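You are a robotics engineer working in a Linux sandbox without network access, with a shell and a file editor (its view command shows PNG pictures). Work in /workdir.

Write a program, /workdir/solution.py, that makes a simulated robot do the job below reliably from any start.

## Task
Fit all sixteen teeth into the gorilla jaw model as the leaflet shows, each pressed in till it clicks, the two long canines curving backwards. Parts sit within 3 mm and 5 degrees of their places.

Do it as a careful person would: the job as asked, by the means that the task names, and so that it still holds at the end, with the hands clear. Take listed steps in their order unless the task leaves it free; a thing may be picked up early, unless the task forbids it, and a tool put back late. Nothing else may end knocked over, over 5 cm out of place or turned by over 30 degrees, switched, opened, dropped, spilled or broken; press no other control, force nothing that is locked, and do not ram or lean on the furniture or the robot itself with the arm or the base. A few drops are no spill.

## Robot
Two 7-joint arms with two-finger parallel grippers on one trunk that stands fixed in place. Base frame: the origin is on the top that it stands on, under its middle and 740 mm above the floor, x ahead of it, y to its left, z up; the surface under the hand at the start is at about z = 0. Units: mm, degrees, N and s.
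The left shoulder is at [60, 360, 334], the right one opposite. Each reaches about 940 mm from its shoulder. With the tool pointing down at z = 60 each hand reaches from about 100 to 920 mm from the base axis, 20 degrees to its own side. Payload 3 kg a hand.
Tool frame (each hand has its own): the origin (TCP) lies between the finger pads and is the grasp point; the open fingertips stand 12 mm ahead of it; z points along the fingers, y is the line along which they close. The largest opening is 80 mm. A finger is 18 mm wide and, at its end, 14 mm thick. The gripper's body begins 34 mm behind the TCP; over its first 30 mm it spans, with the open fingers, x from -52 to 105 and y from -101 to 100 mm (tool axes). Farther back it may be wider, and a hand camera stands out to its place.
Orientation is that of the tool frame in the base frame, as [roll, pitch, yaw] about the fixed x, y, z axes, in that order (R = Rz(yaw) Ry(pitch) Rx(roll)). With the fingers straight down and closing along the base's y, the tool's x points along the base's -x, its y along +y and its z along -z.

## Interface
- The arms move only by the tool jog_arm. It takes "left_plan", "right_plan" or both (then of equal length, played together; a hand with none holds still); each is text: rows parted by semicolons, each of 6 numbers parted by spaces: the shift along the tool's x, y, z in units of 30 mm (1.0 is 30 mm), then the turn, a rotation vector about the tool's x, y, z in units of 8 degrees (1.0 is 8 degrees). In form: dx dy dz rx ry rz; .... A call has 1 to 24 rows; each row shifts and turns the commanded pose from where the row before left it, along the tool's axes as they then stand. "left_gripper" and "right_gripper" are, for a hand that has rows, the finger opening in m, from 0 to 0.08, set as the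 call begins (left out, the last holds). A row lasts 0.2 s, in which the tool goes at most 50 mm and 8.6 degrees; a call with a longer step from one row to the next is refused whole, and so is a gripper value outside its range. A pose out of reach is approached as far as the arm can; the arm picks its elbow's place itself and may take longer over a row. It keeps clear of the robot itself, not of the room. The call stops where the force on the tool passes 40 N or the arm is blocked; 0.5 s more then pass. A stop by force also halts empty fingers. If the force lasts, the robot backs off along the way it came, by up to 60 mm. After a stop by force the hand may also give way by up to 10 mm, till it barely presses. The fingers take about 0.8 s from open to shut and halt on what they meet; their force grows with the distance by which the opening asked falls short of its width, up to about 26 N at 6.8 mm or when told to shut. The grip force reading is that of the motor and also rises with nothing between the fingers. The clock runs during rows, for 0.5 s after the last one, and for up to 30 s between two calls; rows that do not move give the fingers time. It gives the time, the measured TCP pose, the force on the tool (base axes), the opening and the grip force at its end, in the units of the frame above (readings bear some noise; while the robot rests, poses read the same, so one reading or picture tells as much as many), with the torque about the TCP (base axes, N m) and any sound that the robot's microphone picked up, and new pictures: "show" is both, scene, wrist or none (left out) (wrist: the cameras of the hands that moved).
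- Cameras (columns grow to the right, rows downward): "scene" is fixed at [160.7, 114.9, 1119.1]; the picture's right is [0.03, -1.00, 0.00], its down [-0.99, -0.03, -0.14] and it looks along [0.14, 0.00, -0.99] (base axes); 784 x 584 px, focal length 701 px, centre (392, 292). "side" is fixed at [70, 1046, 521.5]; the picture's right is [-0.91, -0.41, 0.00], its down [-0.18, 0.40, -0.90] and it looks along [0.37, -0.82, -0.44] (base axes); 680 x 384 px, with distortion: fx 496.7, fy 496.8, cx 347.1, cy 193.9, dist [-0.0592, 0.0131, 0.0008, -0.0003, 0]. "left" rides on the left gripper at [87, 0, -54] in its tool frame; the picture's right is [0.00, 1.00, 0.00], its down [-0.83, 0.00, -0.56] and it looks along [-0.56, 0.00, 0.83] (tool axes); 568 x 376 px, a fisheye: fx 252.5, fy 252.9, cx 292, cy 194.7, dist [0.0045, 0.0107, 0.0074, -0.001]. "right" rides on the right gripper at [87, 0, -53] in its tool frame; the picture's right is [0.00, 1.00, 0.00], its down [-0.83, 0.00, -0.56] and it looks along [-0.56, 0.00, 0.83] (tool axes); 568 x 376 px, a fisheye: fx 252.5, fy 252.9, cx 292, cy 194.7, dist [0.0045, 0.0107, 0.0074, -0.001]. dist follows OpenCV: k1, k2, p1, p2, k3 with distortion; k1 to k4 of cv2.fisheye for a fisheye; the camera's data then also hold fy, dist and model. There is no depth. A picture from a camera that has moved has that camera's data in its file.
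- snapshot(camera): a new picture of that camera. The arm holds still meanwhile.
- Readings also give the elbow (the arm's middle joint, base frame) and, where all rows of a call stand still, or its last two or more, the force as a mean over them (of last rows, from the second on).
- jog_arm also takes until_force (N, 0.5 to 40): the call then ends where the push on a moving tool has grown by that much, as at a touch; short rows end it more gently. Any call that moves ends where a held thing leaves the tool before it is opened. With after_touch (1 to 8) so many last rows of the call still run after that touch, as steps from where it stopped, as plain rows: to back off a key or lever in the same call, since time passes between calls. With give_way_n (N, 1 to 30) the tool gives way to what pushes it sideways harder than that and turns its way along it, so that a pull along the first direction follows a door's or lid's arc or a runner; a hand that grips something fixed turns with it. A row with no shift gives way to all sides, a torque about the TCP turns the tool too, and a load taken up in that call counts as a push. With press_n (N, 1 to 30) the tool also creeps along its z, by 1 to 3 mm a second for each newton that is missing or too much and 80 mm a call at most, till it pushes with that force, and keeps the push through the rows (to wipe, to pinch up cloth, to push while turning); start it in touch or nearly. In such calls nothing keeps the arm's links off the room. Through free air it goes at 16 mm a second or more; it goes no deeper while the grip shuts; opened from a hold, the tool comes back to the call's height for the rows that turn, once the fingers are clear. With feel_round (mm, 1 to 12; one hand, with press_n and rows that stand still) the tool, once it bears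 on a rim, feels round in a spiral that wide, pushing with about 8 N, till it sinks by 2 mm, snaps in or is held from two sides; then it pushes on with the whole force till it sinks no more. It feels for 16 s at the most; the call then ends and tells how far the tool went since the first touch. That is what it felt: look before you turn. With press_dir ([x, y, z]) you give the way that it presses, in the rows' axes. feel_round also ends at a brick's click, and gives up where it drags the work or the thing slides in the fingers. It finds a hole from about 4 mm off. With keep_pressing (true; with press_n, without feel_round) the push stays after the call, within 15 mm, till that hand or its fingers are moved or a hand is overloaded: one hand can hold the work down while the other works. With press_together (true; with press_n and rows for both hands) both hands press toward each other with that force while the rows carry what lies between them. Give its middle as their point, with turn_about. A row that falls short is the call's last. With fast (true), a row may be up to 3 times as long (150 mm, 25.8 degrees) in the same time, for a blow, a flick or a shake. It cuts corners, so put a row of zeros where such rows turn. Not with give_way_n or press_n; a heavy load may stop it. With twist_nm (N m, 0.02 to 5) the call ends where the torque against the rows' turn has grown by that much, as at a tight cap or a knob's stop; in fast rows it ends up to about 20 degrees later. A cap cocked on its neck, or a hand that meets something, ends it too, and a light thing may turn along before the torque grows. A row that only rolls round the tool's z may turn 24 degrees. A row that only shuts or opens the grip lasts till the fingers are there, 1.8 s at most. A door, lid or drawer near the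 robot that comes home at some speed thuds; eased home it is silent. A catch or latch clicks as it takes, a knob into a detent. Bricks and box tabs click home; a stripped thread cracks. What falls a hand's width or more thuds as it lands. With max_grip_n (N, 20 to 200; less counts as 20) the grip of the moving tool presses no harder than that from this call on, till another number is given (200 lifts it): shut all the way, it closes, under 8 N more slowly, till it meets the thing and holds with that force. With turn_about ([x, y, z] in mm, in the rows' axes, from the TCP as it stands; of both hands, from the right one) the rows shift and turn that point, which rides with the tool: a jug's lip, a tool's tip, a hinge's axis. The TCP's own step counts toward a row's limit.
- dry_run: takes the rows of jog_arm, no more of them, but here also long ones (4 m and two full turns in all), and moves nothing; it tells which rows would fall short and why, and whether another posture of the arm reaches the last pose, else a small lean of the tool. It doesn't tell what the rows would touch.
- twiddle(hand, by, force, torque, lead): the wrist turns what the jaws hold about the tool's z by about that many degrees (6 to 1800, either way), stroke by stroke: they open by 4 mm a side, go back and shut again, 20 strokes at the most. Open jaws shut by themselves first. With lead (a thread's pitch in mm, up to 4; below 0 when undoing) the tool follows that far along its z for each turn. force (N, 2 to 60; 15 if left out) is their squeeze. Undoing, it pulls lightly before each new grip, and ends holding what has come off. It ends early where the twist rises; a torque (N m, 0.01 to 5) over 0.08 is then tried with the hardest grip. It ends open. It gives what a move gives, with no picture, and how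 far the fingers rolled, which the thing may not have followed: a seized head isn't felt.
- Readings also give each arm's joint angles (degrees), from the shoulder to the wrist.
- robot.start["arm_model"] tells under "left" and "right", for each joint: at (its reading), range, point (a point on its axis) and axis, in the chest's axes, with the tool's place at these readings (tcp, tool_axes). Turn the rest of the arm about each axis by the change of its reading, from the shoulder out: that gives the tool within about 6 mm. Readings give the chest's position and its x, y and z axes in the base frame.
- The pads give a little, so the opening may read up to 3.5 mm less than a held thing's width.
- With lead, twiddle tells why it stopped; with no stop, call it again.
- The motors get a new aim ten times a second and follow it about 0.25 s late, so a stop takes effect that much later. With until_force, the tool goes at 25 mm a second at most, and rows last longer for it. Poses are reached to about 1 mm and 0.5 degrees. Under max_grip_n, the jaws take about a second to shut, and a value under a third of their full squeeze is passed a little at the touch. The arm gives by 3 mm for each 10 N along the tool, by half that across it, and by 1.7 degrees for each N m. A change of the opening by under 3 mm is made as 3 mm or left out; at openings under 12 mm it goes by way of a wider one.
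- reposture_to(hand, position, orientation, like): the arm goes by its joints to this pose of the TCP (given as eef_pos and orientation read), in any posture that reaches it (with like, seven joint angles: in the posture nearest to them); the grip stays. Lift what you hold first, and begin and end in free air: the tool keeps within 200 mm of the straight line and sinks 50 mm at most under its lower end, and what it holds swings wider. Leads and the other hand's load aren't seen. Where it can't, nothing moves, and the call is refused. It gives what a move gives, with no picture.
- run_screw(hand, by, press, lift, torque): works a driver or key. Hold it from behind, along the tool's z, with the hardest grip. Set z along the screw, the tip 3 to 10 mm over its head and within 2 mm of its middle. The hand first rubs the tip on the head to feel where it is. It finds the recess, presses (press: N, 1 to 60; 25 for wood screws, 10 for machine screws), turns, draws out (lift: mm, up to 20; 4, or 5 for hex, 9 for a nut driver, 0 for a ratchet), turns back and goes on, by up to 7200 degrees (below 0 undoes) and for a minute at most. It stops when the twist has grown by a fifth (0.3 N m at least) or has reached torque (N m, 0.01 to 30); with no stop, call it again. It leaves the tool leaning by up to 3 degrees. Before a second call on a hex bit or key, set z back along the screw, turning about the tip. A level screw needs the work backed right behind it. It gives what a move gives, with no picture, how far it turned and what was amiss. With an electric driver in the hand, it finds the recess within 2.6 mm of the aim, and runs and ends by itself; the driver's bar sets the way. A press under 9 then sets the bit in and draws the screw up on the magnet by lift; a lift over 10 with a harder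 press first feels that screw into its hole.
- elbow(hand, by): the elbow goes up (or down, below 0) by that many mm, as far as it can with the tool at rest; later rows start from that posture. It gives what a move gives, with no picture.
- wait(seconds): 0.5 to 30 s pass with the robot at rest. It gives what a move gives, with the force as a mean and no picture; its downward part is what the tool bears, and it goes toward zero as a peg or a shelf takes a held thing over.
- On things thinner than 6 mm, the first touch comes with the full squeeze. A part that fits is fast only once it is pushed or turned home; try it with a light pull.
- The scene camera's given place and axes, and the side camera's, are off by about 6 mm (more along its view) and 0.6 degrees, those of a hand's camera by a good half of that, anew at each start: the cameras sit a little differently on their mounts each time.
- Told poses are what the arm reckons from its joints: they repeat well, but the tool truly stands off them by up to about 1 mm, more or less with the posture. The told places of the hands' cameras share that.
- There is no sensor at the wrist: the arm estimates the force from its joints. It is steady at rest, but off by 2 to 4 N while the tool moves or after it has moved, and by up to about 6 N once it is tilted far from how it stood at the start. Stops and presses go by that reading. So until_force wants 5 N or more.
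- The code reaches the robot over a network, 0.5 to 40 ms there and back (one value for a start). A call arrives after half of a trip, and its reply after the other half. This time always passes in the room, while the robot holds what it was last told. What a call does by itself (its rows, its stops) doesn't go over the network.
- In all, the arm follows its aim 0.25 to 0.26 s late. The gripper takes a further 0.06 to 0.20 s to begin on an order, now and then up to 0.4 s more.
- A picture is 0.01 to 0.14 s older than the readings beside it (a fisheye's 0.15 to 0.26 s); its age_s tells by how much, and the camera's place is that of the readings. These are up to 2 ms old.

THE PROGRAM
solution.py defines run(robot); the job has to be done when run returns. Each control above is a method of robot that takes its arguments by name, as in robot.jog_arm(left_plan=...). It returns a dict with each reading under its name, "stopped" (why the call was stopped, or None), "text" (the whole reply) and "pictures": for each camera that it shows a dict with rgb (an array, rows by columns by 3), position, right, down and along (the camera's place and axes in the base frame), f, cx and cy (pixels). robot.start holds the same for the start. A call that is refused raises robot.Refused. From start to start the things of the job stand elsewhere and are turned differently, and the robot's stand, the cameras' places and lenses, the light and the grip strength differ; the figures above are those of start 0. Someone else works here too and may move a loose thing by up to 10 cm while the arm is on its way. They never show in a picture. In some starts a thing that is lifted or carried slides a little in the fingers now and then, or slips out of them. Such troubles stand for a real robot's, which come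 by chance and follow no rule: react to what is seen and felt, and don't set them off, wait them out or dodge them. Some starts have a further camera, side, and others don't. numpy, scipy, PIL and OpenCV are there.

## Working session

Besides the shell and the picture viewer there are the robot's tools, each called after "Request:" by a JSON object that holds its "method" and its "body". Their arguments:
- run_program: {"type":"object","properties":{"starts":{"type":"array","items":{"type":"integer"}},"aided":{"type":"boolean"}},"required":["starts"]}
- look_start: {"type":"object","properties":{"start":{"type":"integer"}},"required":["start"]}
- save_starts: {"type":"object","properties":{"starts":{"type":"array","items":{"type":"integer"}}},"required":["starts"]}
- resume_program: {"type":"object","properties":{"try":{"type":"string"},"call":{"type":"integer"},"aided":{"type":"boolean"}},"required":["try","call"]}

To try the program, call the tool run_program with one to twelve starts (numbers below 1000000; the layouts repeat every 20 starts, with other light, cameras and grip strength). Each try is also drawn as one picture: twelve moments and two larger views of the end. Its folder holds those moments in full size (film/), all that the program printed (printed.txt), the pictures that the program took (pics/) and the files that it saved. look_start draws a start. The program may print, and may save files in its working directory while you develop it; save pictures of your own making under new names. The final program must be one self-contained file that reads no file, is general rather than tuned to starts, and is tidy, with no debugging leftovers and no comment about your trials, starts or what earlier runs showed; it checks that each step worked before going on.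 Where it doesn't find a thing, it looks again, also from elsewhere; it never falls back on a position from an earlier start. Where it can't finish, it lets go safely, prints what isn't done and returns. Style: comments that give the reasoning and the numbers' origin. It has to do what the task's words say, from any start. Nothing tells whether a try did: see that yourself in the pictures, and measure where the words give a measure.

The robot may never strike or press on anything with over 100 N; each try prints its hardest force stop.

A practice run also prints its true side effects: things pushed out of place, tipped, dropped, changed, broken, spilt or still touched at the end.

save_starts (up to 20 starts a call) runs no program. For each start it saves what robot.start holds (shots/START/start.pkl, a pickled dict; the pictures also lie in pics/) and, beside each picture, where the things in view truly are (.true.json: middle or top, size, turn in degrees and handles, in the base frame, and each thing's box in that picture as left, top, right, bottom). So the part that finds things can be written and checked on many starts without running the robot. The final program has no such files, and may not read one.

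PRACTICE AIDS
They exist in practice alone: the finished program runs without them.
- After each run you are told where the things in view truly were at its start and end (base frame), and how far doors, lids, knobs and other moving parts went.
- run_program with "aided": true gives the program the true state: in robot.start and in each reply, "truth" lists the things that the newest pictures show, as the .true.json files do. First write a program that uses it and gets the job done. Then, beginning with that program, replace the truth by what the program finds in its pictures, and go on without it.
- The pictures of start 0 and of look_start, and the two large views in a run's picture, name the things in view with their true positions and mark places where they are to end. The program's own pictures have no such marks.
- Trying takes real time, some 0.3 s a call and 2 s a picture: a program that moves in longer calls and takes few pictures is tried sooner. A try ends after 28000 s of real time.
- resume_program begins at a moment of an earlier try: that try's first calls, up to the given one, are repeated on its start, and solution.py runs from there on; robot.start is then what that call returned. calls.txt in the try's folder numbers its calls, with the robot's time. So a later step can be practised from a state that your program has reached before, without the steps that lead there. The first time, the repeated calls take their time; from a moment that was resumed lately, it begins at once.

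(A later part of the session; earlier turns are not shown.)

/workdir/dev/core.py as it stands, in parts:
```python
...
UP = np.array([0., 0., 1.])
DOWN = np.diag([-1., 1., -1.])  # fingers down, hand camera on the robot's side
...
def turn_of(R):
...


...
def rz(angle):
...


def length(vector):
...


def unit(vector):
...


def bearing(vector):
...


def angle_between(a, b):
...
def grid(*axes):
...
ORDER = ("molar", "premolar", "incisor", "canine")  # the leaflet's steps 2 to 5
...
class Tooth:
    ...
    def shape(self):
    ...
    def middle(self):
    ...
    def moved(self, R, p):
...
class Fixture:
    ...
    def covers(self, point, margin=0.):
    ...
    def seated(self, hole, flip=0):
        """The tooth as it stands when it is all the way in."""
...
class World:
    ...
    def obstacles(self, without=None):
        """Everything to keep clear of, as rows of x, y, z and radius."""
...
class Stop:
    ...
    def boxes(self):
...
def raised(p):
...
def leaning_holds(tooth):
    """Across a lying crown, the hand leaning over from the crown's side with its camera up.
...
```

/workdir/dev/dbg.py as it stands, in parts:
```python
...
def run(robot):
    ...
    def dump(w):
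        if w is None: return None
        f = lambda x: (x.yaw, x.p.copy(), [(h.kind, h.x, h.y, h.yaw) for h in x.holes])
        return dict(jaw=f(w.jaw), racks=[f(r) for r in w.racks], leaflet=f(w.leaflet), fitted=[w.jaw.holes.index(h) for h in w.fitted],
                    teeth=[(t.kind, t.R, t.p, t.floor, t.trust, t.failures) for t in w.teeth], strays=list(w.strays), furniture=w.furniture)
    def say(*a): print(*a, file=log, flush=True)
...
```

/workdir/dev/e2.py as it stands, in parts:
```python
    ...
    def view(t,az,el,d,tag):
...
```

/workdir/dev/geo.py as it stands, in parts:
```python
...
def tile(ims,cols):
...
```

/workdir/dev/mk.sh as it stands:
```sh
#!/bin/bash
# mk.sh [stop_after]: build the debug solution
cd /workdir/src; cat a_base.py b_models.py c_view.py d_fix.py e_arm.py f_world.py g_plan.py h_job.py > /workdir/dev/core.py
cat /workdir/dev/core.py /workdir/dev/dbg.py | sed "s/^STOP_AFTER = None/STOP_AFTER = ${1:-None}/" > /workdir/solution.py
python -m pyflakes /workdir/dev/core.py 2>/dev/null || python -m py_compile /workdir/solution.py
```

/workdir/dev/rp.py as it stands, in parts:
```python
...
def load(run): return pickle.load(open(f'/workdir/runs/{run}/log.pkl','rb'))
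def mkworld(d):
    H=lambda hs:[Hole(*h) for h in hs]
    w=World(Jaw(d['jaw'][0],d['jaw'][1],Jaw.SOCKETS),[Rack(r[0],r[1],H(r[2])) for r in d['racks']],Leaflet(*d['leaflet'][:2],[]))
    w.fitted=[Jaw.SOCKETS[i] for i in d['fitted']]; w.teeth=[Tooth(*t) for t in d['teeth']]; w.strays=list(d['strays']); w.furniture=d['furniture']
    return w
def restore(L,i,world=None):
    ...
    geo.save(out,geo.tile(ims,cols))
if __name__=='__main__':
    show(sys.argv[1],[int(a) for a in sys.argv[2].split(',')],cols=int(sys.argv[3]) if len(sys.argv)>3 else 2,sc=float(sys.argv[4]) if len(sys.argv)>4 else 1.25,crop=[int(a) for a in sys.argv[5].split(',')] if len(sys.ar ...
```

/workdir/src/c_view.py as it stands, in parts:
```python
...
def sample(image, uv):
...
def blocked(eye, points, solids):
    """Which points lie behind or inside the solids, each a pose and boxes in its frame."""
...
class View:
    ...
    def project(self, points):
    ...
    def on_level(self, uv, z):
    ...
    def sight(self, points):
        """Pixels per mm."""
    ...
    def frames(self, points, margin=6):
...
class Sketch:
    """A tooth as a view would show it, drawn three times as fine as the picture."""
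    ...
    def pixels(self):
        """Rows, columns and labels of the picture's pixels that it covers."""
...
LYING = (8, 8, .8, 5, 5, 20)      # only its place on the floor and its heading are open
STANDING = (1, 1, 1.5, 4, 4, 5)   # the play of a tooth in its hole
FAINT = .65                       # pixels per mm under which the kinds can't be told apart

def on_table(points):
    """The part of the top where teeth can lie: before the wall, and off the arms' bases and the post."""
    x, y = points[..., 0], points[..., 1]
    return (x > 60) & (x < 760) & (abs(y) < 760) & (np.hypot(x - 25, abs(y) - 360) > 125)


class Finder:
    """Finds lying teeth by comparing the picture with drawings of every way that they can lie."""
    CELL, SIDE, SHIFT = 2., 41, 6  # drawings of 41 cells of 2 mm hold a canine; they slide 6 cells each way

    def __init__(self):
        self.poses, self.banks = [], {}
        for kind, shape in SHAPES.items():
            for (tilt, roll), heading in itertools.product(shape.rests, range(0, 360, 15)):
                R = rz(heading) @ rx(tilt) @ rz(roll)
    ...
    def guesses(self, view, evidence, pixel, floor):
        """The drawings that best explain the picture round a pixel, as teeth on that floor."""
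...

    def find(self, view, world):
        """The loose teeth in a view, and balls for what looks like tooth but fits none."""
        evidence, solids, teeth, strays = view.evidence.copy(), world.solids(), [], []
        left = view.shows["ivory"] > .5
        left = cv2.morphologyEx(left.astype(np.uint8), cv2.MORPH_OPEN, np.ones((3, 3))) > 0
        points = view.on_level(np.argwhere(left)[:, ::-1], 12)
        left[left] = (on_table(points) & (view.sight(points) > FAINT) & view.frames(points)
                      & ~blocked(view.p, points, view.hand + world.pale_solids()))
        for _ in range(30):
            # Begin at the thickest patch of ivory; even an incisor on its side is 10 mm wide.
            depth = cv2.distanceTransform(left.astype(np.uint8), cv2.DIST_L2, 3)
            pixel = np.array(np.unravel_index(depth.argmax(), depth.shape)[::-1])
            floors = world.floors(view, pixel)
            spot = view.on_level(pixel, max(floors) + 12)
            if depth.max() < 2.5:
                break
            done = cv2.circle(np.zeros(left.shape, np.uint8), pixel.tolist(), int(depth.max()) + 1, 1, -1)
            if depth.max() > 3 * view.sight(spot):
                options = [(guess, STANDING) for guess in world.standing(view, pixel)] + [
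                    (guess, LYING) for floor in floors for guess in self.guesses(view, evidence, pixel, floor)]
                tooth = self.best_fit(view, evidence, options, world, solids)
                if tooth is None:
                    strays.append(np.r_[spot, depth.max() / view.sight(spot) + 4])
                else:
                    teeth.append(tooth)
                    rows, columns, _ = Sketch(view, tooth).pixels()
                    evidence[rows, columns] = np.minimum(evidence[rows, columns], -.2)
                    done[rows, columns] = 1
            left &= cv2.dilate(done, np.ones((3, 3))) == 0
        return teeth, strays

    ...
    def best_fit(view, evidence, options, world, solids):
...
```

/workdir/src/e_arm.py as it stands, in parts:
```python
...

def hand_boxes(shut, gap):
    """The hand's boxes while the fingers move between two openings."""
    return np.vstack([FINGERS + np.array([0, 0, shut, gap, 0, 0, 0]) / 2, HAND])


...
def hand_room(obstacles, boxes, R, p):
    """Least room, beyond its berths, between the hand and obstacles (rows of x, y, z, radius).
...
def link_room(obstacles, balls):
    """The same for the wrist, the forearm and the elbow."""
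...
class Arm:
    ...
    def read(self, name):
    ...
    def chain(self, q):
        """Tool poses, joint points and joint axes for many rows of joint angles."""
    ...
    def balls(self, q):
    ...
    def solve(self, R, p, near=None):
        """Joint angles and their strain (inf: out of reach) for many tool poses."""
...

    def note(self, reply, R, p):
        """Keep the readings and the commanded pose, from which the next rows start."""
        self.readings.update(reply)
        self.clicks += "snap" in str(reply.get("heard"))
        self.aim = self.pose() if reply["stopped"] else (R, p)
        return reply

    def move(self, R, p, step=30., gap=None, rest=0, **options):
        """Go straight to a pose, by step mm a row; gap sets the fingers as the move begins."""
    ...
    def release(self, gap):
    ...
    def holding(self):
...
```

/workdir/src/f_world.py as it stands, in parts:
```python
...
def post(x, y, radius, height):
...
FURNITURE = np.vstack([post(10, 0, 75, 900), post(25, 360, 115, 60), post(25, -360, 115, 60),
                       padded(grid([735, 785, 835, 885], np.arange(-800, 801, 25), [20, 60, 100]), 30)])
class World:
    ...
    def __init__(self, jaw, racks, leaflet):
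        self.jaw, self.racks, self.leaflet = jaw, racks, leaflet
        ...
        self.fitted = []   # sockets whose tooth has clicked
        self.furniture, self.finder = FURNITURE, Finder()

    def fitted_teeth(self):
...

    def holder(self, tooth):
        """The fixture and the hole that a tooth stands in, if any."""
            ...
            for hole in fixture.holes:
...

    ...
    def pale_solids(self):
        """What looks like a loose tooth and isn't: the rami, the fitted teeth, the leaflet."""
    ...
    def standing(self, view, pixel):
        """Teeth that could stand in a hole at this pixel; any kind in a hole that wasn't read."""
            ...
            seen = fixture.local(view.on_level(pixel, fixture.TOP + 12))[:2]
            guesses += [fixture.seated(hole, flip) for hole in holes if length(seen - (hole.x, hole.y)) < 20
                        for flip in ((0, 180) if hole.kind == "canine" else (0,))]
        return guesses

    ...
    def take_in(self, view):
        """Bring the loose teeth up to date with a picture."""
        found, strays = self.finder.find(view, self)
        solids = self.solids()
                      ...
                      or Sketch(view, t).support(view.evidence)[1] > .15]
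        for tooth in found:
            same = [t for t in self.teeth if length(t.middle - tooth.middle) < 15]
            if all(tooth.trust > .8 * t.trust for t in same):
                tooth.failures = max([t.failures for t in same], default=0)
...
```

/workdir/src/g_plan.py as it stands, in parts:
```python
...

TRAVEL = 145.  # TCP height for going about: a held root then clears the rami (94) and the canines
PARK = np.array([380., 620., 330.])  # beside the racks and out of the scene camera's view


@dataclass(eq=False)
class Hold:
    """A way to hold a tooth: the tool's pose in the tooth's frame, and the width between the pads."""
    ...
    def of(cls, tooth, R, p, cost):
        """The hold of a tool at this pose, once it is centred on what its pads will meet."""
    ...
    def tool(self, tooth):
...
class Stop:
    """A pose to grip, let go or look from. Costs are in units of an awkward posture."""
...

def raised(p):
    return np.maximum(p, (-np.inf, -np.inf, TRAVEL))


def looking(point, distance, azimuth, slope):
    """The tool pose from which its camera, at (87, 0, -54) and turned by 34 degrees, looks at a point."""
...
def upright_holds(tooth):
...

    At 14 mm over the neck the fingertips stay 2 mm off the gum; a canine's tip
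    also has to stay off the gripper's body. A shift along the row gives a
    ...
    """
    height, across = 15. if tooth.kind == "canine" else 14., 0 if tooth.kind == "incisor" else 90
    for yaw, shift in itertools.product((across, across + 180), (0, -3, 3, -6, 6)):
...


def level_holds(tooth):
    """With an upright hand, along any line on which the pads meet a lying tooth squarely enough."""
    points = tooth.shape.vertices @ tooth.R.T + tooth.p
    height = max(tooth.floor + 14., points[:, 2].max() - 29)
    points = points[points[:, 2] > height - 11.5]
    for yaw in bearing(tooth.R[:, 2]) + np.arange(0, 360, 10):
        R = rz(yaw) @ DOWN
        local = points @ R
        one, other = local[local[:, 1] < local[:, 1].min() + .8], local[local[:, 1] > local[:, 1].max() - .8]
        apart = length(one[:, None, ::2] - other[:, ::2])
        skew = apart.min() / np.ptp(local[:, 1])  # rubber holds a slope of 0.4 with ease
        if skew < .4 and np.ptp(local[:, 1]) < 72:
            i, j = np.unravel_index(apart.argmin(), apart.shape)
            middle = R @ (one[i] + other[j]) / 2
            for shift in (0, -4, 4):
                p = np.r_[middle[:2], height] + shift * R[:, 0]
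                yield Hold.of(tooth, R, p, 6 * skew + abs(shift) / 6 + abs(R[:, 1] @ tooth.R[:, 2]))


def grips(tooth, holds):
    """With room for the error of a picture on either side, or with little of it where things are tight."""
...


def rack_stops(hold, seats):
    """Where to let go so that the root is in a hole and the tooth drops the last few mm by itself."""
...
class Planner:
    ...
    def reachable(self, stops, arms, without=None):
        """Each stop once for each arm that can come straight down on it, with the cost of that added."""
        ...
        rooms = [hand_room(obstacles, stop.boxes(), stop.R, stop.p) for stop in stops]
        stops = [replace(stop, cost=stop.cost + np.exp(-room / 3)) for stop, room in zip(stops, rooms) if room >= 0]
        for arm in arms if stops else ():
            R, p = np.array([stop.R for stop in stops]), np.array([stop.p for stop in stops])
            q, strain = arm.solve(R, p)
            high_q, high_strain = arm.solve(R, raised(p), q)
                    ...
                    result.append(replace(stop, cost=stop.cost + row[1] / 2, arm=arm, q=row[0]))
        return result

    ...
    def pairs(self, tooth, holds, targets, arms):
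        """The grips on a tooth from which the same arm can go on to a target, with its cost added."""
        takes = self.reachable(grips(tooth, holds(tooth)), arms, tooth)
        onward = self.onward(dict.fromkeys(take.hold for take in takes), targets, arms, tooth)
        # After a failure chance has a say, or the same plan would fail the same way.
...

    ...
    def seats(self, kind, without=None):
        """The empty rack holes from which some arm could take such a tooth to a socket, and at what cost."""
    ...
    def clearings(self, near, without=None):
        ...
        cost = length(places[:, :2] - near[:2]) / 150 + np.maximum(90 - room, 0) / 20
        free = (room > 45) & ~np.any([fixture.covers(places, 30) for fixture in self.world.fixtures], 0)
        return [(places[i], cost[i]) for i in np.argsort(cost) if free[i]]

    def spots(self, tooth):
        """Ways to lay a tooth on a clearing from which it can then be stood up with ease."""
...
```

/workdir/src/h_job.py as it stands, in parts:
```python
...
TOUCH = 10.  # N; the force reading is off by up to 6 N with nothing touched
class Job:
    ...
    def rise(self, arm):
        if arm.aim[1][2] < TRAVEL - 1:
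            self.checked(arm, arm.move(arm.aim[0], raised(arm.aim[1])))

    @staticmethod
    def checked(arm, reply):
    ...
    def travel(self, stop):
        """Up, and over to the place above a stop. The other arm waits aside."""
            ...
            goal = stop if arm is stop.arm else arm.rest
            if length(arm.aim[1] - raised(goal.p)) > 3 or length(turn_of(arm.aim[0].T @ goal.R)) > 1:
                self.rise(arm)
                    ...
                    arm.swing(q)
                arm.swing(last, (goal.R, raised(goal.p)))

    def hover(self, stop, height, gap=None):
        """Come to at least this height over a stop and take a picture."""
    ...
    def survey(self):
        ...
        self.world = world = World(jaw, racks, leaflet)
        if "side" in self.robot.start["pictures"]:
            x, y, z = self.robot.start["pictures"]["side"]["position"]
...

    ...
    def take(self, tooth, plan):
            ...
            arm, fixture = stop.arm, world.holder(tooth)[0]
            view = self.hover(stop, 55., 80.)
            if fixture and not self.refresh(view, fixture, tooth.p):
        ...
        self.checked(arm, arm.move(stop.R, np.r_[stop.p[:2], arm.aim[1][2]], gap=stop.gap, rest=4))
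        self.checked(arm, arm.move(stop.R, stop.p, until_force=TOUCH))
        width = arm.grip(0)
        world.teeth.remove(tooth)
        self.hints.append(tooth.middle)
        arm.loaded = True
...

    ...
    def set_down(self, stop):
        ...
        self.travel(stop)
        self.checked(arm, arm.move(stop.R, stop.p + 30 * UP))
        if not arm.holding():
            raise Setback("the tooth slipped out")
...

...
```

```bash
cd /workdir/src; python - <<'E'
s=open('c_view.py').read()
a=s.index("def on_table(points):"); b=s.index("class Finder:")
s=s[:a]+s[b:]
s=s.replace("STANDING = (1, 1, 1.5, 4, 4, 5)   # the play of a tooth in its hole","STANDING = (1, 1, .4, 3, 3, 3)    # the play of a tooth in its hole")
a=s.index("    def find(self, view, world):"); b=s.index("        for _ in range(30):")
s=s[:a]+'''    def find(self, view, world, known):
        """The loose teeth in a view, save the known ones, and balls for what looks like tooth but fits none."""
        evidence, solids, teeth, strays = view.evidence.copy(), world.solids(), [], []
        left = cv2.morphologyEx(np.uint8(view.shows["ivory"] > .5), cv2.MORPH_OPEN, np.ones((3, 3))) > 0
        points = view.on_level(np.argwhere(left)[:, ::-1], 0)
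        left[left] = (world.on_table(points) & (view.sight(points) > FAINT) & view.frames(points)
                      & ~blocked(view.p, points, view.hand + world.pale_solids()))

        def explain(tooth):
            rows, columns, _ = Sketch(view, tooth).pixels()
            evidence[rows, columns] = np.minimum(evidence[rows, columns], -.2)
            covered = np.zeros(left.shape, np.uint8)
            covered[rows, columns] = 1
            left[cv2.dilate(covered, np.ones((5, 5))) > 0] = False

        for tooth in known:
            explain(tooth)
'''+s[b:]
a=s.index("            done = cv2.circle(np.zeros"); b=s.index("        return teeth, strays")
s=s[:a]+'''            left &= cv2.circle(np.zeros(left.shape, np.uint8), pixel.tolist(), int(depth.max()) + 2, 1, -1) == 0
            if depth.max() > 3 * view.sight(spot):
                options = [(guess, STANDING) for guess in world.standing(view, pixel)] + [
                    (guess, LYING) for floor in floors for guess in self.guesses(view, evidence, pixel, floor)]
                tooth = self.best_fit(view, evidence, options, world, solids)
                if tooth is None:
                    strays.append(np.r_[spot, depth.max() / view.sight(spot) + 4])
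                else:
                    teeth.append(tooth)
                    explain(tooth)
'''+s[b:]
open('c_view.py','w').write(s)

s=open('f_world.py').read()
s=s.replace('''        self.furniture, self.finder = FURNITURE, Finder()
''','''        self.span = [jaw.p[1], jaw.p[1]]  # from where to where in y the mat has been seen
        self.furniture, self.finder = FURNITURE, Finder()
''')
s=s.replace('''    def holder(self, tooth):''','''    def widen(self, view):
        cells = grid(np.arange(-900, 901, 15), np.arange(200, 561, 15), [0]).reshape(-1, 25, 3)
        mat = (sample(view.shows["mat"], view.project(cells)) > .9) & view.frames(cells) & (view.sight(cells) > .4)
        seen = np.r_[self.span, cells[mat.sum(1) > 5, 0, 0]]
        self.span = [seen.min(), seen.max()]

    def on_table(self, points, margin=0.):
        """On the mat and before the wall, but off the arms' bases and the camera's post."""
        x, y = points[..., 0], points[..., 1]
        return ((x > 70) & (x < 760) & (y > self.span[0] + margin) & (y < self.span[1] - margin)
                & (np.hypot(x - 25, abs(y) - 360) > 130))

    def holder(self, tooth):''')
s=s.replace('''        cells = grid(np.arange(-900, 901, 15), np.arange(200, 561, 15), [0]).reshape(-1, 25, 3)
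''','''        cells = grid(np.arange(-900, 901, 15), np.arange(200, 561, 15), [0])[:, [1, 0, 2]].reshape(-1, 25, 3)
''').replace("cells[mat.sum(1) > 5, 0, 0]","cells[mat.sum(1) > 5, 0, 1]")
a=s.index("        found, strays = self.finder.find(view, self)"); b=s.index("        for tooth in found:")
s=s[:a]+'''        self.widen(view)
        solids, known = self.solids(), []
        for tooth in [t for t in self.teeth if view.frames(t.p, -30) and view.sight(t.p) > FAINT - .1]:
            plain, support = view.plain(tooth, solids), Sketch(view, tooth).support(view.evidence)[1]
            if plain > .8 and support < .15:  # it should show and doesn't: it has been moved
                self.teeth.remove(tooth)
            elif tooth.trust > .8 * view.sight(tooth.p) * plain ** 2 and (plain <= .8 or support > .45):
                known.append(tooth)  # this picture can't better it
        found, strays = self.finder.find(view, self, known)
'''+s[b:]
s=s.replace('''            if all(tooth.trust > .8 * t.trust for t in same):''','''            if tooth.trust > .6 or all(tooth.trust > .8 * t.trust for t in same):''')
s=s.replace("if length(t.middle - tooth.middle) < 15]","if length(t.middle - tooth.middle) < 15 and t not in known]")
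s=s.replace('''            guesses += [fixture.seated(hole, flip) for hole in holes if length(seen - (hole.x, hole.y)) < 20
                        for flip in ((0, 180) if hole.kind == "canine" else (0,))]
''','''            guesses += [fixture.seated(hole, flip).moved(np.eye(3), proud * UP)
                        for hole in holes if length(seen - (hole.x, hole.y)) < 20
                        for flip in ((0, 180) if hole.kind == "canine" else (0,)) for proud in (0, 3, 7)]
''')
open('f_world.py','w').write(s)

s=open('g_plan.py').read()
a=s.index("def level_holds(tooth):"); b=s.index("def grips(")
s=s[:a]+'''def level_holds(tooth):
    """With an upright hand, along any line on which the pads meet a lying tooth squarely enough."""
    skin = np.vstack([tooth.skin(), tooth.shape.vertices @ tooth.R.T + tooth.p])
    lowest = max(tooth.floor + 14., skin[:, 2].max() - 29)
    for yaw, shift, height in itertools.product(range(0, 180, 10), range(-8, 9, 4), (lowest, lowest + 6)):
        R = rz(bearing(tooth.R[:, 2]) + yaw) @ DOWN
        p = np.r_[tooth.middle[:2], height] + shift * R[:, 0]
        local = (skin - p) @ R
        local = local[(abs(local[:, 0]) < 10) & (local[:, 2] < 12)]
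        one, other = (local[side * local[:, 1] > (side * local[:, 1]).max() - .6][:, ::2] for side in (1, -1))
        # Both contacts well within the pads, and facing each other: rubber holds a slope of 0.5.
        one, other = (touch[(abs(touch[:, 0]) < 7) & (touch[:, 1] < 10.5)] for touch in (one, other))
        skew = length(one[:, None] - other).min(initial=99) / np.ptp(local[:, 1])
        for flip in (0, 180) if skew < .5 and np.ptp(local[:, 1]) < 72 else ():
            yield Hold.of(tooth, rz(flip) @ R, p, 5 * skew + abs(shift) / 8 + 1.5 * abs(R[:, 1] @ tooth.R[:, 2]))


'''+s[b:]
s=s.replace('''        stops = [replace(stop, cost=stop.cost + np.exp(-room / 3)) for stop, room in zip(stops, rooms) if room >= 0]
''','''        stops = sorted((replace(stop, cost=stop.cost + np.exp(-room / 3))
                        for stop, room in zip(stops, rooms) if room >= 0), key=lambda stop: stop.cost)[:300]
''')
s=s.replace('''        takes = self.reachable(grips(tooth, holds(tooth)), arms, tooth)
''','''        takes = sorted(self.reachable(grips(tooth, holds(tooth)), arms, tooth), key=self.effort)[:40]
''')
s=s.replace('''        free = (room > 45) & ~np.any([fixture.covers(places, 30) for fixture in self.world.fixtures], 0)
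''','''        free = (room > 45) & self.world.on_table(places, 80) & ~np.any(
            [fixture.covers(places, 30) for fixture in self.world.fixtures], 0)
''')
s=s.replace("height, across = 15. if tooth.kind == \"canine\" else 14., 0","height, across = 15.5 if tooth.kind == \"canine\" else 15., 0")
s=s.replace("At 14 mm over the neck the fingertips stay 2 mm off the gum","At 15 mm over the neck the fingertips stay 3 mm off the rack")
open('g_plan.py','w').write(s)
s=open('h_job.py').read()
s=s.replace('''        if "side" in self.robot''','''        world.widen(scene)
        if "side" in self.robot''')
open('h_job.py','w').write(s)
s=open('../dev/dbg.py').read()
s=s.replace("furniture=w.furniture)","furniture=w.furniture, span=w.span)")
open('../dev/dbg.py','w').write(s)
s=open('../dev/rp.py').read()
s=s.replace("w.furniture=d['furniture']\n","w.furniture=d['furniture']; w.span=d.get('span',[-460,690])\n")
open('../dev/rp.py','w').write(s)
E
../dev/mk.sh; cd ..; cat > /tmp/t.py <<'E'
exec(open('/workdir/dev/rp.py').read().split("if __name__")[0])
L=load('008_start0')
job,arm,v=restore(L,17); w,P=job.world,job.planner
for kind in ORDER:
    t0=time.time(); seats=P.seats(kind); print(kind,'seats',[(int(r is w.racks[1]),int(h.x),int(h.y),f,round(c,1)) for r,h,f,c in seats if f==0 or kind=='canine'],'%.1fs'%(time.time()-t0))
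    for t in w.teeth:
        if t.kind!=kind: continue
        t0=time.time(); tk=P.pairs(t,leaning_holds,lambda h:rack_stops(h,seats),job.arms); t1=time.time()
        best={}
        for s in sorted(tk,key=lambda s:-s.cost): best[s.arm.name[0],round(angle_between(-s.R[:,2],UP))]=round(s.cost,1)
        print('  ',t.middle[:2],'%.1fs'%(t1-t0),' '.join(f'{a}{l}:{c}' for (a,l),c in sorted(best.items())))
        if not tk:
            sp=P.spots(t); t2=time.time(); tk=P.pairs(t,level_holds,lambda hold:[Stop(*hold.tool(s),c,hold,4.,s) for s,c in sp],job.arms)
            print('      shift %.1f %.1fs'%(t2-t1,time.time()-t2),len(sp),len(tk),[(s.arm.name[0],round(s.cost,1),round(s.hold.cost,1),s.slack,round(angle_between(s.R[:,1],t.R[:,2]))) for s in sorted(tk,key=lambda s:s.cost)[:3]])
E
python /tmp/t.py 2>&1 | sed 's/np.float64//g'
```

```text
molar seats [(0, 25, 26, 0, (7.4)), (0, 75, 26, 0, (6.5)), (1, -75, 26, 0, (4.8)), (1, -25, -26, 0, (4.8)), (1, 75, 26, 0, (4.8))] 0.7s
   [301.9 424.8] 0.0s 
      shift 1.7 0.7s 11 0 []
   [337.9 505. ] 0.4s l20:12.3 l25:10.5 l30:10.0 l35:8.9 l40:7.7 l45:7.4 l50:8.3
   [319.8 337.8] 0.0s 
      shift 1.6 0.5s 14 0 []
   [538.4  41.6] 0.2s l20:8.4 l25:7.8 r20:8.4 r25:7.8
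   [ 338.4 -184.8] 0.0s 
      shift 1.7 1.4s 16 32 [('l', (8.9), (1.6), 5.5, 125), ('l', (8.9), (1.6), 5.5, 125), ('l', (9.0), (1.4), 5.5, 134)]
   [ 517.8 -123.5] 0.2s l20:8.2 l25:8.3 r20:8.5 r25:8.6
premolar seats [(0, -25, -26, 0, (1.6)), (0, 75, -26, 0, (3.1)), (1, -75, -26, 0, (1.6)), (1, 25, 26, 0, (1.6))] 0.6s
   [514.2 269.5] 0.1s l20:7.2 l25:6.6 l30:6.5
   [475.1 388.7] 0.0s 
      shift 1.4 0.3s 9 0 []
   [ 281.2 -147.4] 0.2s l20:7.2 l25:6.5 l30:6.1 l35:5.7 r35:7.3
   [ 510.1 -204.9] 0.1s l20:7.5 l25:7.0 l30:8.1
incisor seats [(0, -75, -26, 0, (1.1)), (0, 25, -26, 0, (3.0)), (1, -25, 26, 0, (1.8)), (1, 75, -26, 0, (1.2))] 0.5s
   [533.  377.4] 0.0s 
      shift 1.3 0.5s 11 40 [('l', (7.4), (0.0), 5.5, 90), ('l', (7.4), (0.0), 5.5, 90), ('l', (7.9), (0.5), 5.5, 90)]
   [467.5 368.3] 0.0s 
      shift 1.1 0.2s 14 0 []
   [525.5 -17.1] 0.0s 
      shift 1.2 0.9s 16 39 [('r', (7.0), (0.6), 5.5, 70), ('r', (7.2), (0.6), 5.5, 110), ('r', (7.2), (0.4), 5.5, 80)]
   [320.7 -30.1] 0.0s 
      shift 1.3 1.4s 16 40 [('l', (5.7), (0.4), 5.5, 100), ('l', (5.7), (0.4), 5.5, 100), ('l', (5.7), (0.4), 5.5, 80)]
canine seats [(1, 25, -26, 0, (1.1)), (1, 25, -26, 180, (1.1))] 0.4s
   [462.7 589.4] 0.1s l40:6.5 l45:5.7 l50:5.8
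   [457.9  87.7] 0.0s 
      shift 1.0 1.1s 16 40 [('r', (6.5), (0.0), 5.5, 90), ('r', (6.6), (0.0), 5.5, 90), ('r', (6.8), (0.0), 5.5, 90)]
```

```bash
cd /workdir; cat >> dev/rp.py <<'E'
E
python - <<'E'
s=open('/workdir/dev/rp.py').read()
s=s.replace("if __name__=='__main__':",'''def why(job,stops,without):
    w,P=job.world,job.planner; ob=w.obstacles(without); out=[]
    rooms=np.array([hand_room(ob,s.boxes(),s.R,s.p) for s in stops]); st=[s for s,r in zip(stops,rooms) if r>=0]
    out.append(f'n={len(stops)} room={len(st)} (max {rooms.max(initial=-99):.1f})')
    for arm in job.arms if st else ():
        R,p=np.array([s.R for s in st]),np.array([s.p for s in st]); q,a=arm.solve(R,p); q2,b=arm.solve(R,raised(p),q)
        ok=np.isfinite(a); ok2=ok&np.isfinite(b); ok3=ok2&(a+b<12)
        tall=ob[ob[:,2]+ob[:,3]>45]
        lk=np.array([link_room(tall,np.array([x,y]))>0 for x,y in zip(arm.balls(q),arm.balls(q2))])&ok3
        pk=np.array([link_room(P.parked[arm],np.array([x,y]))>0 and hand_room(P.parked[arm],s.boxes(),s.R,raised(s.p))>0 for s,x,y in zip(st,arm.balls(q),arm.balls(q2))])&lk
        out.append(f'{arm.name[0]}: ik {ok.sum()} high {ok2.sum()} strain {ok3.sum()} link {lk.sum()} park {pk.sum()}')
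    return ' | '.join(out)
if __name__=='__main__':''')
open('/workdir/dev/rp.py','w').write(s)
E
cat > /tmp/t.py <<'E'
exec(open('/workdir/dev/rp.py').read().split("if __name__")[0])
L=load('008_start0')
job,arm,v=restore(L,17); w,P=job.world,job.planner
print(job.arms[0].low,job.arms[0].high, job.arms[0].rest.q)
for t in w.teeth:
    print(t.kind[0],t.middle[:2],'%.0f'%bearing(t.R[:,2]),why(job,grips(t,leaning_holds(t)),t))
    if t.middle[0]<480 and t.middle[1]>300: print('      level',why(job,grips(t,level_holds(t)),t))
E
python /tmp/t.py 2>&1 | sed 's/np.float64//g'
```

```text
[-164.  -99. -164.    6. -164.  -33. -209.] [164.  99. 164. 174. 164. 179. 119.] [-39.1 -23.4  -0.  143.3  -0.   60.1 -39.1]
p [514.2 269.5] 46 n=14 room=6 (max 6.7) | l: ik 6 high 6 strain 6 link 6 park 6 | r: ik 0 high 0 strain 0 link 0 park 0
m [301.9 424.8] -84 n=14 room=8 (max 5.3) | l: ik 8 high 0 strain 0 link 0 park 0 | r: ik 4 high 2 strain 0 link 0 park 0
      level n=476 room=476 (max 20.0) | l: ik 476 high 0 strain 0 link 0 park 0 | r: ik 0 high 0 strain 0 link 0 park 0
c [462.7 589.4] 14 n=14 room=14 (max 20.0) | l: ik 14 high 14 strain 14 link 14 park 14 | r: ik 0 high 0 strain 0 link 0 park 0
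      level n=188 room=188 (max 20.0) | l: ik 188 high 150 strain 150 link 150 park 150 | r: ik 0 high 0 strain 0 link 0 park 0
m [337.9 505. ] 96 n=14 room=14 (max 6.0) | l: ik 14 high 14 strain 14 link 14 park 14 | r: ik 0 high 0 strain 0 link 0 park 0
      level n=480 room=310 (max 20.0) | l: ik 310 high 0 strain 0 link 0 park 0 | r: ik 0 high 0 strain 0 link 0 park 0
i [533.  377.4] -0 n=14 room=6 (max 14.8) | l: ik 6 high 6 strain 6 link 6 park 6 | r: ik 0 high 0 strain 0 link 0 park 0
i [467.5 368.3] 178 n=14 room=0 (max -2.5)
      level n=240 room=0 (max -1.5)
p [475.1 388.7] -86 n=14 room=0 (max -2.5)
      level n=324 room=0 (max -1.5)
m [319.8 337.8] -117 n=14 room=0 (max -2.5)
      level n=496 room=34 (max 8.8) | l: ik 34 high 0 strain 0 link 0 park 0 | r: ik 34 high 34 strain 34 link 0 park 0
c [457.9  87.7] 147 n=14 room=4 (max 5.4) | l: ik 4 high 4 strain 4 link 4 park 4 | r: ik 4 high 4 strain 4 link 2 park 2
m [538.4  41.6] -19 n=14 room=4 (max 6.7) | l: ik 4 high 4 strain 4 link 4 park 4 | r: ik 4 high 4 strain 4 link 4 park 4
i [525.5 -17.1] -73 n=14 room=0 (max -9.7)
i [320.7 -30.1] -52 n=14 room=0 (max -2.5)
m [ 338.4 -184.8] 45 n=14 room=0 (max -2.5)
p [ 281.2 -147.4] 33 n=14 room=8 (max 8.7) | l: ik 8 high 8 strain 8 link 8 park 8 | r: ik 8 high 8 strain 8 link 8 park 8
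m [ 517.8 -123.5] 163 n=14 room=4 (max 7.8) | l: ik 4 high 4 strain 4 link 4 park 4 | r: ik 4 high 4 strain 4 link 4 park 4
p [ 510.1 -204.9] -146 n=14 room=5 (max 4.2) | l: ik 5 high 5 strain 5 link 5 park 5 | r: ik 4 high 4 strain 4 link 4 park 4
```

```bash
cd /workdir/src; python - <<'E'
s=open('g_plan.py').read()
s=s.replace('''def raised(p):
    return np.maximum(p, (-np.inf, -np.inf, TRAVEL))


''','')
s=s.replace("TRAVEL = 145.  # TCP height for going about: a held root then clears the rami (94) and the canines\n","")
a=s.index("            q, strain = arm.solve(R, p)"); b=s.index("        return result")
s=s[:a]+'''            # The stop itself, the place from which it is looked at, and the one where travel ends.
            levels = [p, p + np.clip(TRAVEL - p[:, 2:], 0, HOVER) * UP, arm.above(R, p)]
            solved = [arm.solve(R, p)]
            for level in levels[1:]:
                solved.append(arm.solve(R, level, solved[-1][0]))
            strain, balls = np.mean([s for _, s in solved], 0), np.array([arm.balls(q) for q, _ in solved])
            tall = np.vstack([obstacles[obstacles[:, 2] + obstacles[:, 3] > 45][::2], self.parked[arm]])
            for i, stop in enumerate(stops):
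                between = (2 * levels[1][i] + levels[2][i]) / 3
                if (strain[i] < 7 and link_room(tall, balls[::2, i]) > 0
                        and all(hand_room(tall, stop.boxes(), stop.R, way) > 0 for way in (between, levels[2][i]))):
                    result.append(replace(stop, cost=stop.cost + strain[i], arm=arm, q=solved[-1][0][i]))
'''+s[b:]
s=s.replace("PARK = np.array","HOVER = 50.  # a grip is aimed from a picture taken this much higher: over all loose teeth\nPARK = np.array")
s=s.replace("range(-8, 9, 4), (lowest","range(-20, 21, 4), (lowest")
s=s.replace('''        one, other = (local[side''','''        if len(local) < 20:
            continue
        one, other = (local[side''')
open('g_plan.py','w').write(s)
s=open('e_arm.py').read()
s=s.replace('''def hand_boxes(''','''TRAVEL = 145.  # TCP height for going about: a held root then clears the rami (94) and the canines


def hand_boxes(''').replace("105])\n\n\nTRAVEL","105])\nTRAVEL")
s=s.replace('''    def note(self, reply, R, p):''','''    def above(self, R, p):
        """The TCP's place at the height of travel. The arm can't fold its wrist nearer its shoulder than 310 mm."""
        out = (p - 210 * R[..., 2] - self.shoulder) * (1, 1, 0)
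        short = np.maximum(310 - length(out), 0) * (p[..., 2] < TRAVEL - 1)
        return np.maximum(p + short[..., None] * unit(out), (-np.inf, -np.inf, TRAVEL))

    def note(self, reply, R, p):''')
open('e_arm.py','w').write(s)
s=open('h_job.py').read()
s=s.replace('''        if arm.aim[1][2] < TRAVEL - 1:
            self.checked(arm, arm.move(arm.aim[0], raised(arm.aim[1])))
''','''        R, p = arm.aim
        high = arm.above(R, p)
        if length((high - p)[:2]) > 1 and p[2] < TRAVEL - HOVER:  # straight out of its place first
            arm.move(R, p + HOVER * UP)
        if p[2] < TRAVEL - 1:
            self.checked(arm, arm.move(R, high))
''')
s=s.replace('''            if length(arm.aim[1] - raised(goal.p)) > 3 or''','''            high = arm.above(goal.R, goal.p)
            if length(arm.aim[1] - high) > 3 or''').replace("(goal.R, raised(goal.p))","(goal.R, high)")
s=s.replace("self.hover(stop, 55., 80.)","self.hover(stop, HOVER, 80.)")
s=s.replace("stop.p + 30 * UP))\n        if not arm.holding()","stop.p + HOVER * UP))\n        if not arm.holding()")
s=s.replace("        arm.move(stop.R, stop.p, until_force=TOUCH)\n        arm.release(stop.gap)\n\n","        arm.move(stop.R, stop.p, until_force=TOUCH)\n        arm.release(stop.gap)\n\n")
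open('h_job.py','w').write(s)
s=open('../dev/rp.py').read()
s=s.replace("raised(p)","arm.above(R,p)").replace("raised(s.p)","arm.above(s.R,s.p)").replace("a+b<12","a+b<14")
open('../dev/rp.py','w').write(s)
E
../dev/mk.sh 0; cd ..; cat > /tmp/t.py <<'E'
exec(open('/workdir/dev/rp.py').read().split("if __name__")[0])
L=load('008_start0')
job,arm,v=restore(L,17); w,P=job.world,job.planner
for t in w.teeth:
    if t.middle[0]<480 and t.middle[1]>300: 
        print(t.kind[0],t.middle[:2],'%.0f'%bearing(t.R[:,2]),why(job,grips(t,leaning_holds(t)),t))
        print('      level',why(job,grips(t,level_holds(t)),t),len(P.reachable(grips(t,level_holds(t)),job.arms,t)))
a=job.arms[1]; q,s=a.solve(DOWN[None],np.array([[320,338,15.]])); print(q,s,a.balls(q))
E
python /tmp/t.py 2>&1 | sed 's/np.float64//g'
```

```text
m [301.9 424.8] -84 n=14 room=8 (max 5.3) | l: ik 8 high 6 strain 6 link 6 park 6 | r: ik 4 high 2 strain 2 link 0 park 0
      level n=524 room=524 (max 20.0) | l: ik 524 high 0 strain 0 link 0 park 0 | r: ik 0 high 0 strain 0 link 0 park 0 0
c [462.7 589.4] 14 n=14 room=14 (max 20.0) | l: ik 14 high 14 strain 14 link 14 park 14 | r: ik 0 high 0 strain 0 link 0 park 0
      level n=236 room=236 (max 20.0) | l: ik 236 high 194 strain 194 link 194 park 194 | r: ik 0 high 0 strain 0 link 0 park 0 194
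m [337.9 505. ] 96 n=14 room=14 (max 6.0) | l: ik 14 high 14 strain 14 link 14 park 14 | r: ik 0 high 0 strain 0 link 0 park 0
      level n=520 room=342 (max 20.0) | l: ik 342 high 0 strain 0 link 0 park 0 | r: ik 0 high 0 strain 0 link 0 park 0 0
i [467.5 368.3] 178 n=14 room=0 (max -2.5)
      level n=264 room=0 (max -1.5) 0
p [475.1 388.7] -86 n=14 room=0 (max -2.5)
      level n=396 room=0 (max -1.5) 0
m [319.8 337.8] -117 n=14 room=0 (max -2.5)
      level n=552 room=36 (max 8.8) | l: ik 36 high 0 strain 0 link 0 park 0 | r: ik 36 high 36 strain 36 link 0 park 0 0
[[-85.8 -68.8 142.5  68.9  43.3  55.9  50.9]] [4.9] [[[264.6 269.7 222. ]
  [220.1 192.6 263.4]
  [175.6 115.4 304.7]
  [131.1  38.3 346. ]
  [ 86.6 -38.9 387.3]]]
```

```bash
cd /workdir; cat > /tmp/t.py <<'E'
exec(open('/workdir/dev/rp.py').read().split("if __name__")[0])
L=load('008_start0')
job,arm,v=restore(L,17); w,P=job.world,job.planner
for a in job.arms:
    R,p,pts,ax=a.chain(np.array([[0,0,0,130,0,50,0.]])); print(a.name,a.low,a.high,'\n',ax[0].tolist().__repr__()[:0],ax[0].round(1).ravel(),p,turn_of(DOWN.T@R[0]))
a=job.arms[0]
for z in (15,65,100,145):
    rs=np.arange(180,420,10.); p=np.c_[60+rs,0*rs+360,0*rs+z]; q,s=a.solve(np.tile(DOWN,(len(p),1,1)),p)
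    i=np.argmax(np.isfinite(s)); print(z,rs[i],q[i],s[i:i+8])
E
python /tmp/t.py 2>&1 | sed 's/np.float64//g'
```

```text
left [-164.  -99. -164.    6. -164.  -33. -209.] [164.  99. 164. 174. 164. 179. 119.] 
  [ 0.   0.  -1.   0.   1.   0.  -0.   0.  -1.   0.   1.   0.  -0.8  0.   0.6  0.   1.  -0.  -0.   0.   1. ] [[577.7 359.9 259.5]] [ 0. -0.  0.]
right [-164.  -99. -164.    6. -164.  -33. -209.] [164.  99. 164. 174. 164. 179. 119.] 
  [ 0.   0.   1.   0.   1.   0.  -0.   0.   1.   0.   1.   0.   0.8 -0.  -0.6  0.   1.  -0.  -0.  -0.  -1. ] [[ 577.5 -360.2  259.5]] [0. 0. 0.]
15 180.0 [  42.9   18.2  -18.5  167.7  131.4    7.6 -106.4] [3.5 3.2 3.  2.7 2.5 2.4 2.2 2.1]
65 320.0 [ -0.    4.   -0.  169.1   0.    6.8  -0. ] [2.5 2.1 1.8 1.5 1.3 1.1 0.9 0.8]
100 330.0 [ -0.   -4.    0.  168.6   0.   15.5   0. ] [2.4 2.  1.7 1.4 1.2 1.  0.8 0.7]
145 330.0 [ -0.  -14.8   0.  168.7  -0.   26.1   0. ] [2.4 2.  1.7 1.4 1.2 1.  0.8 0.7]
```

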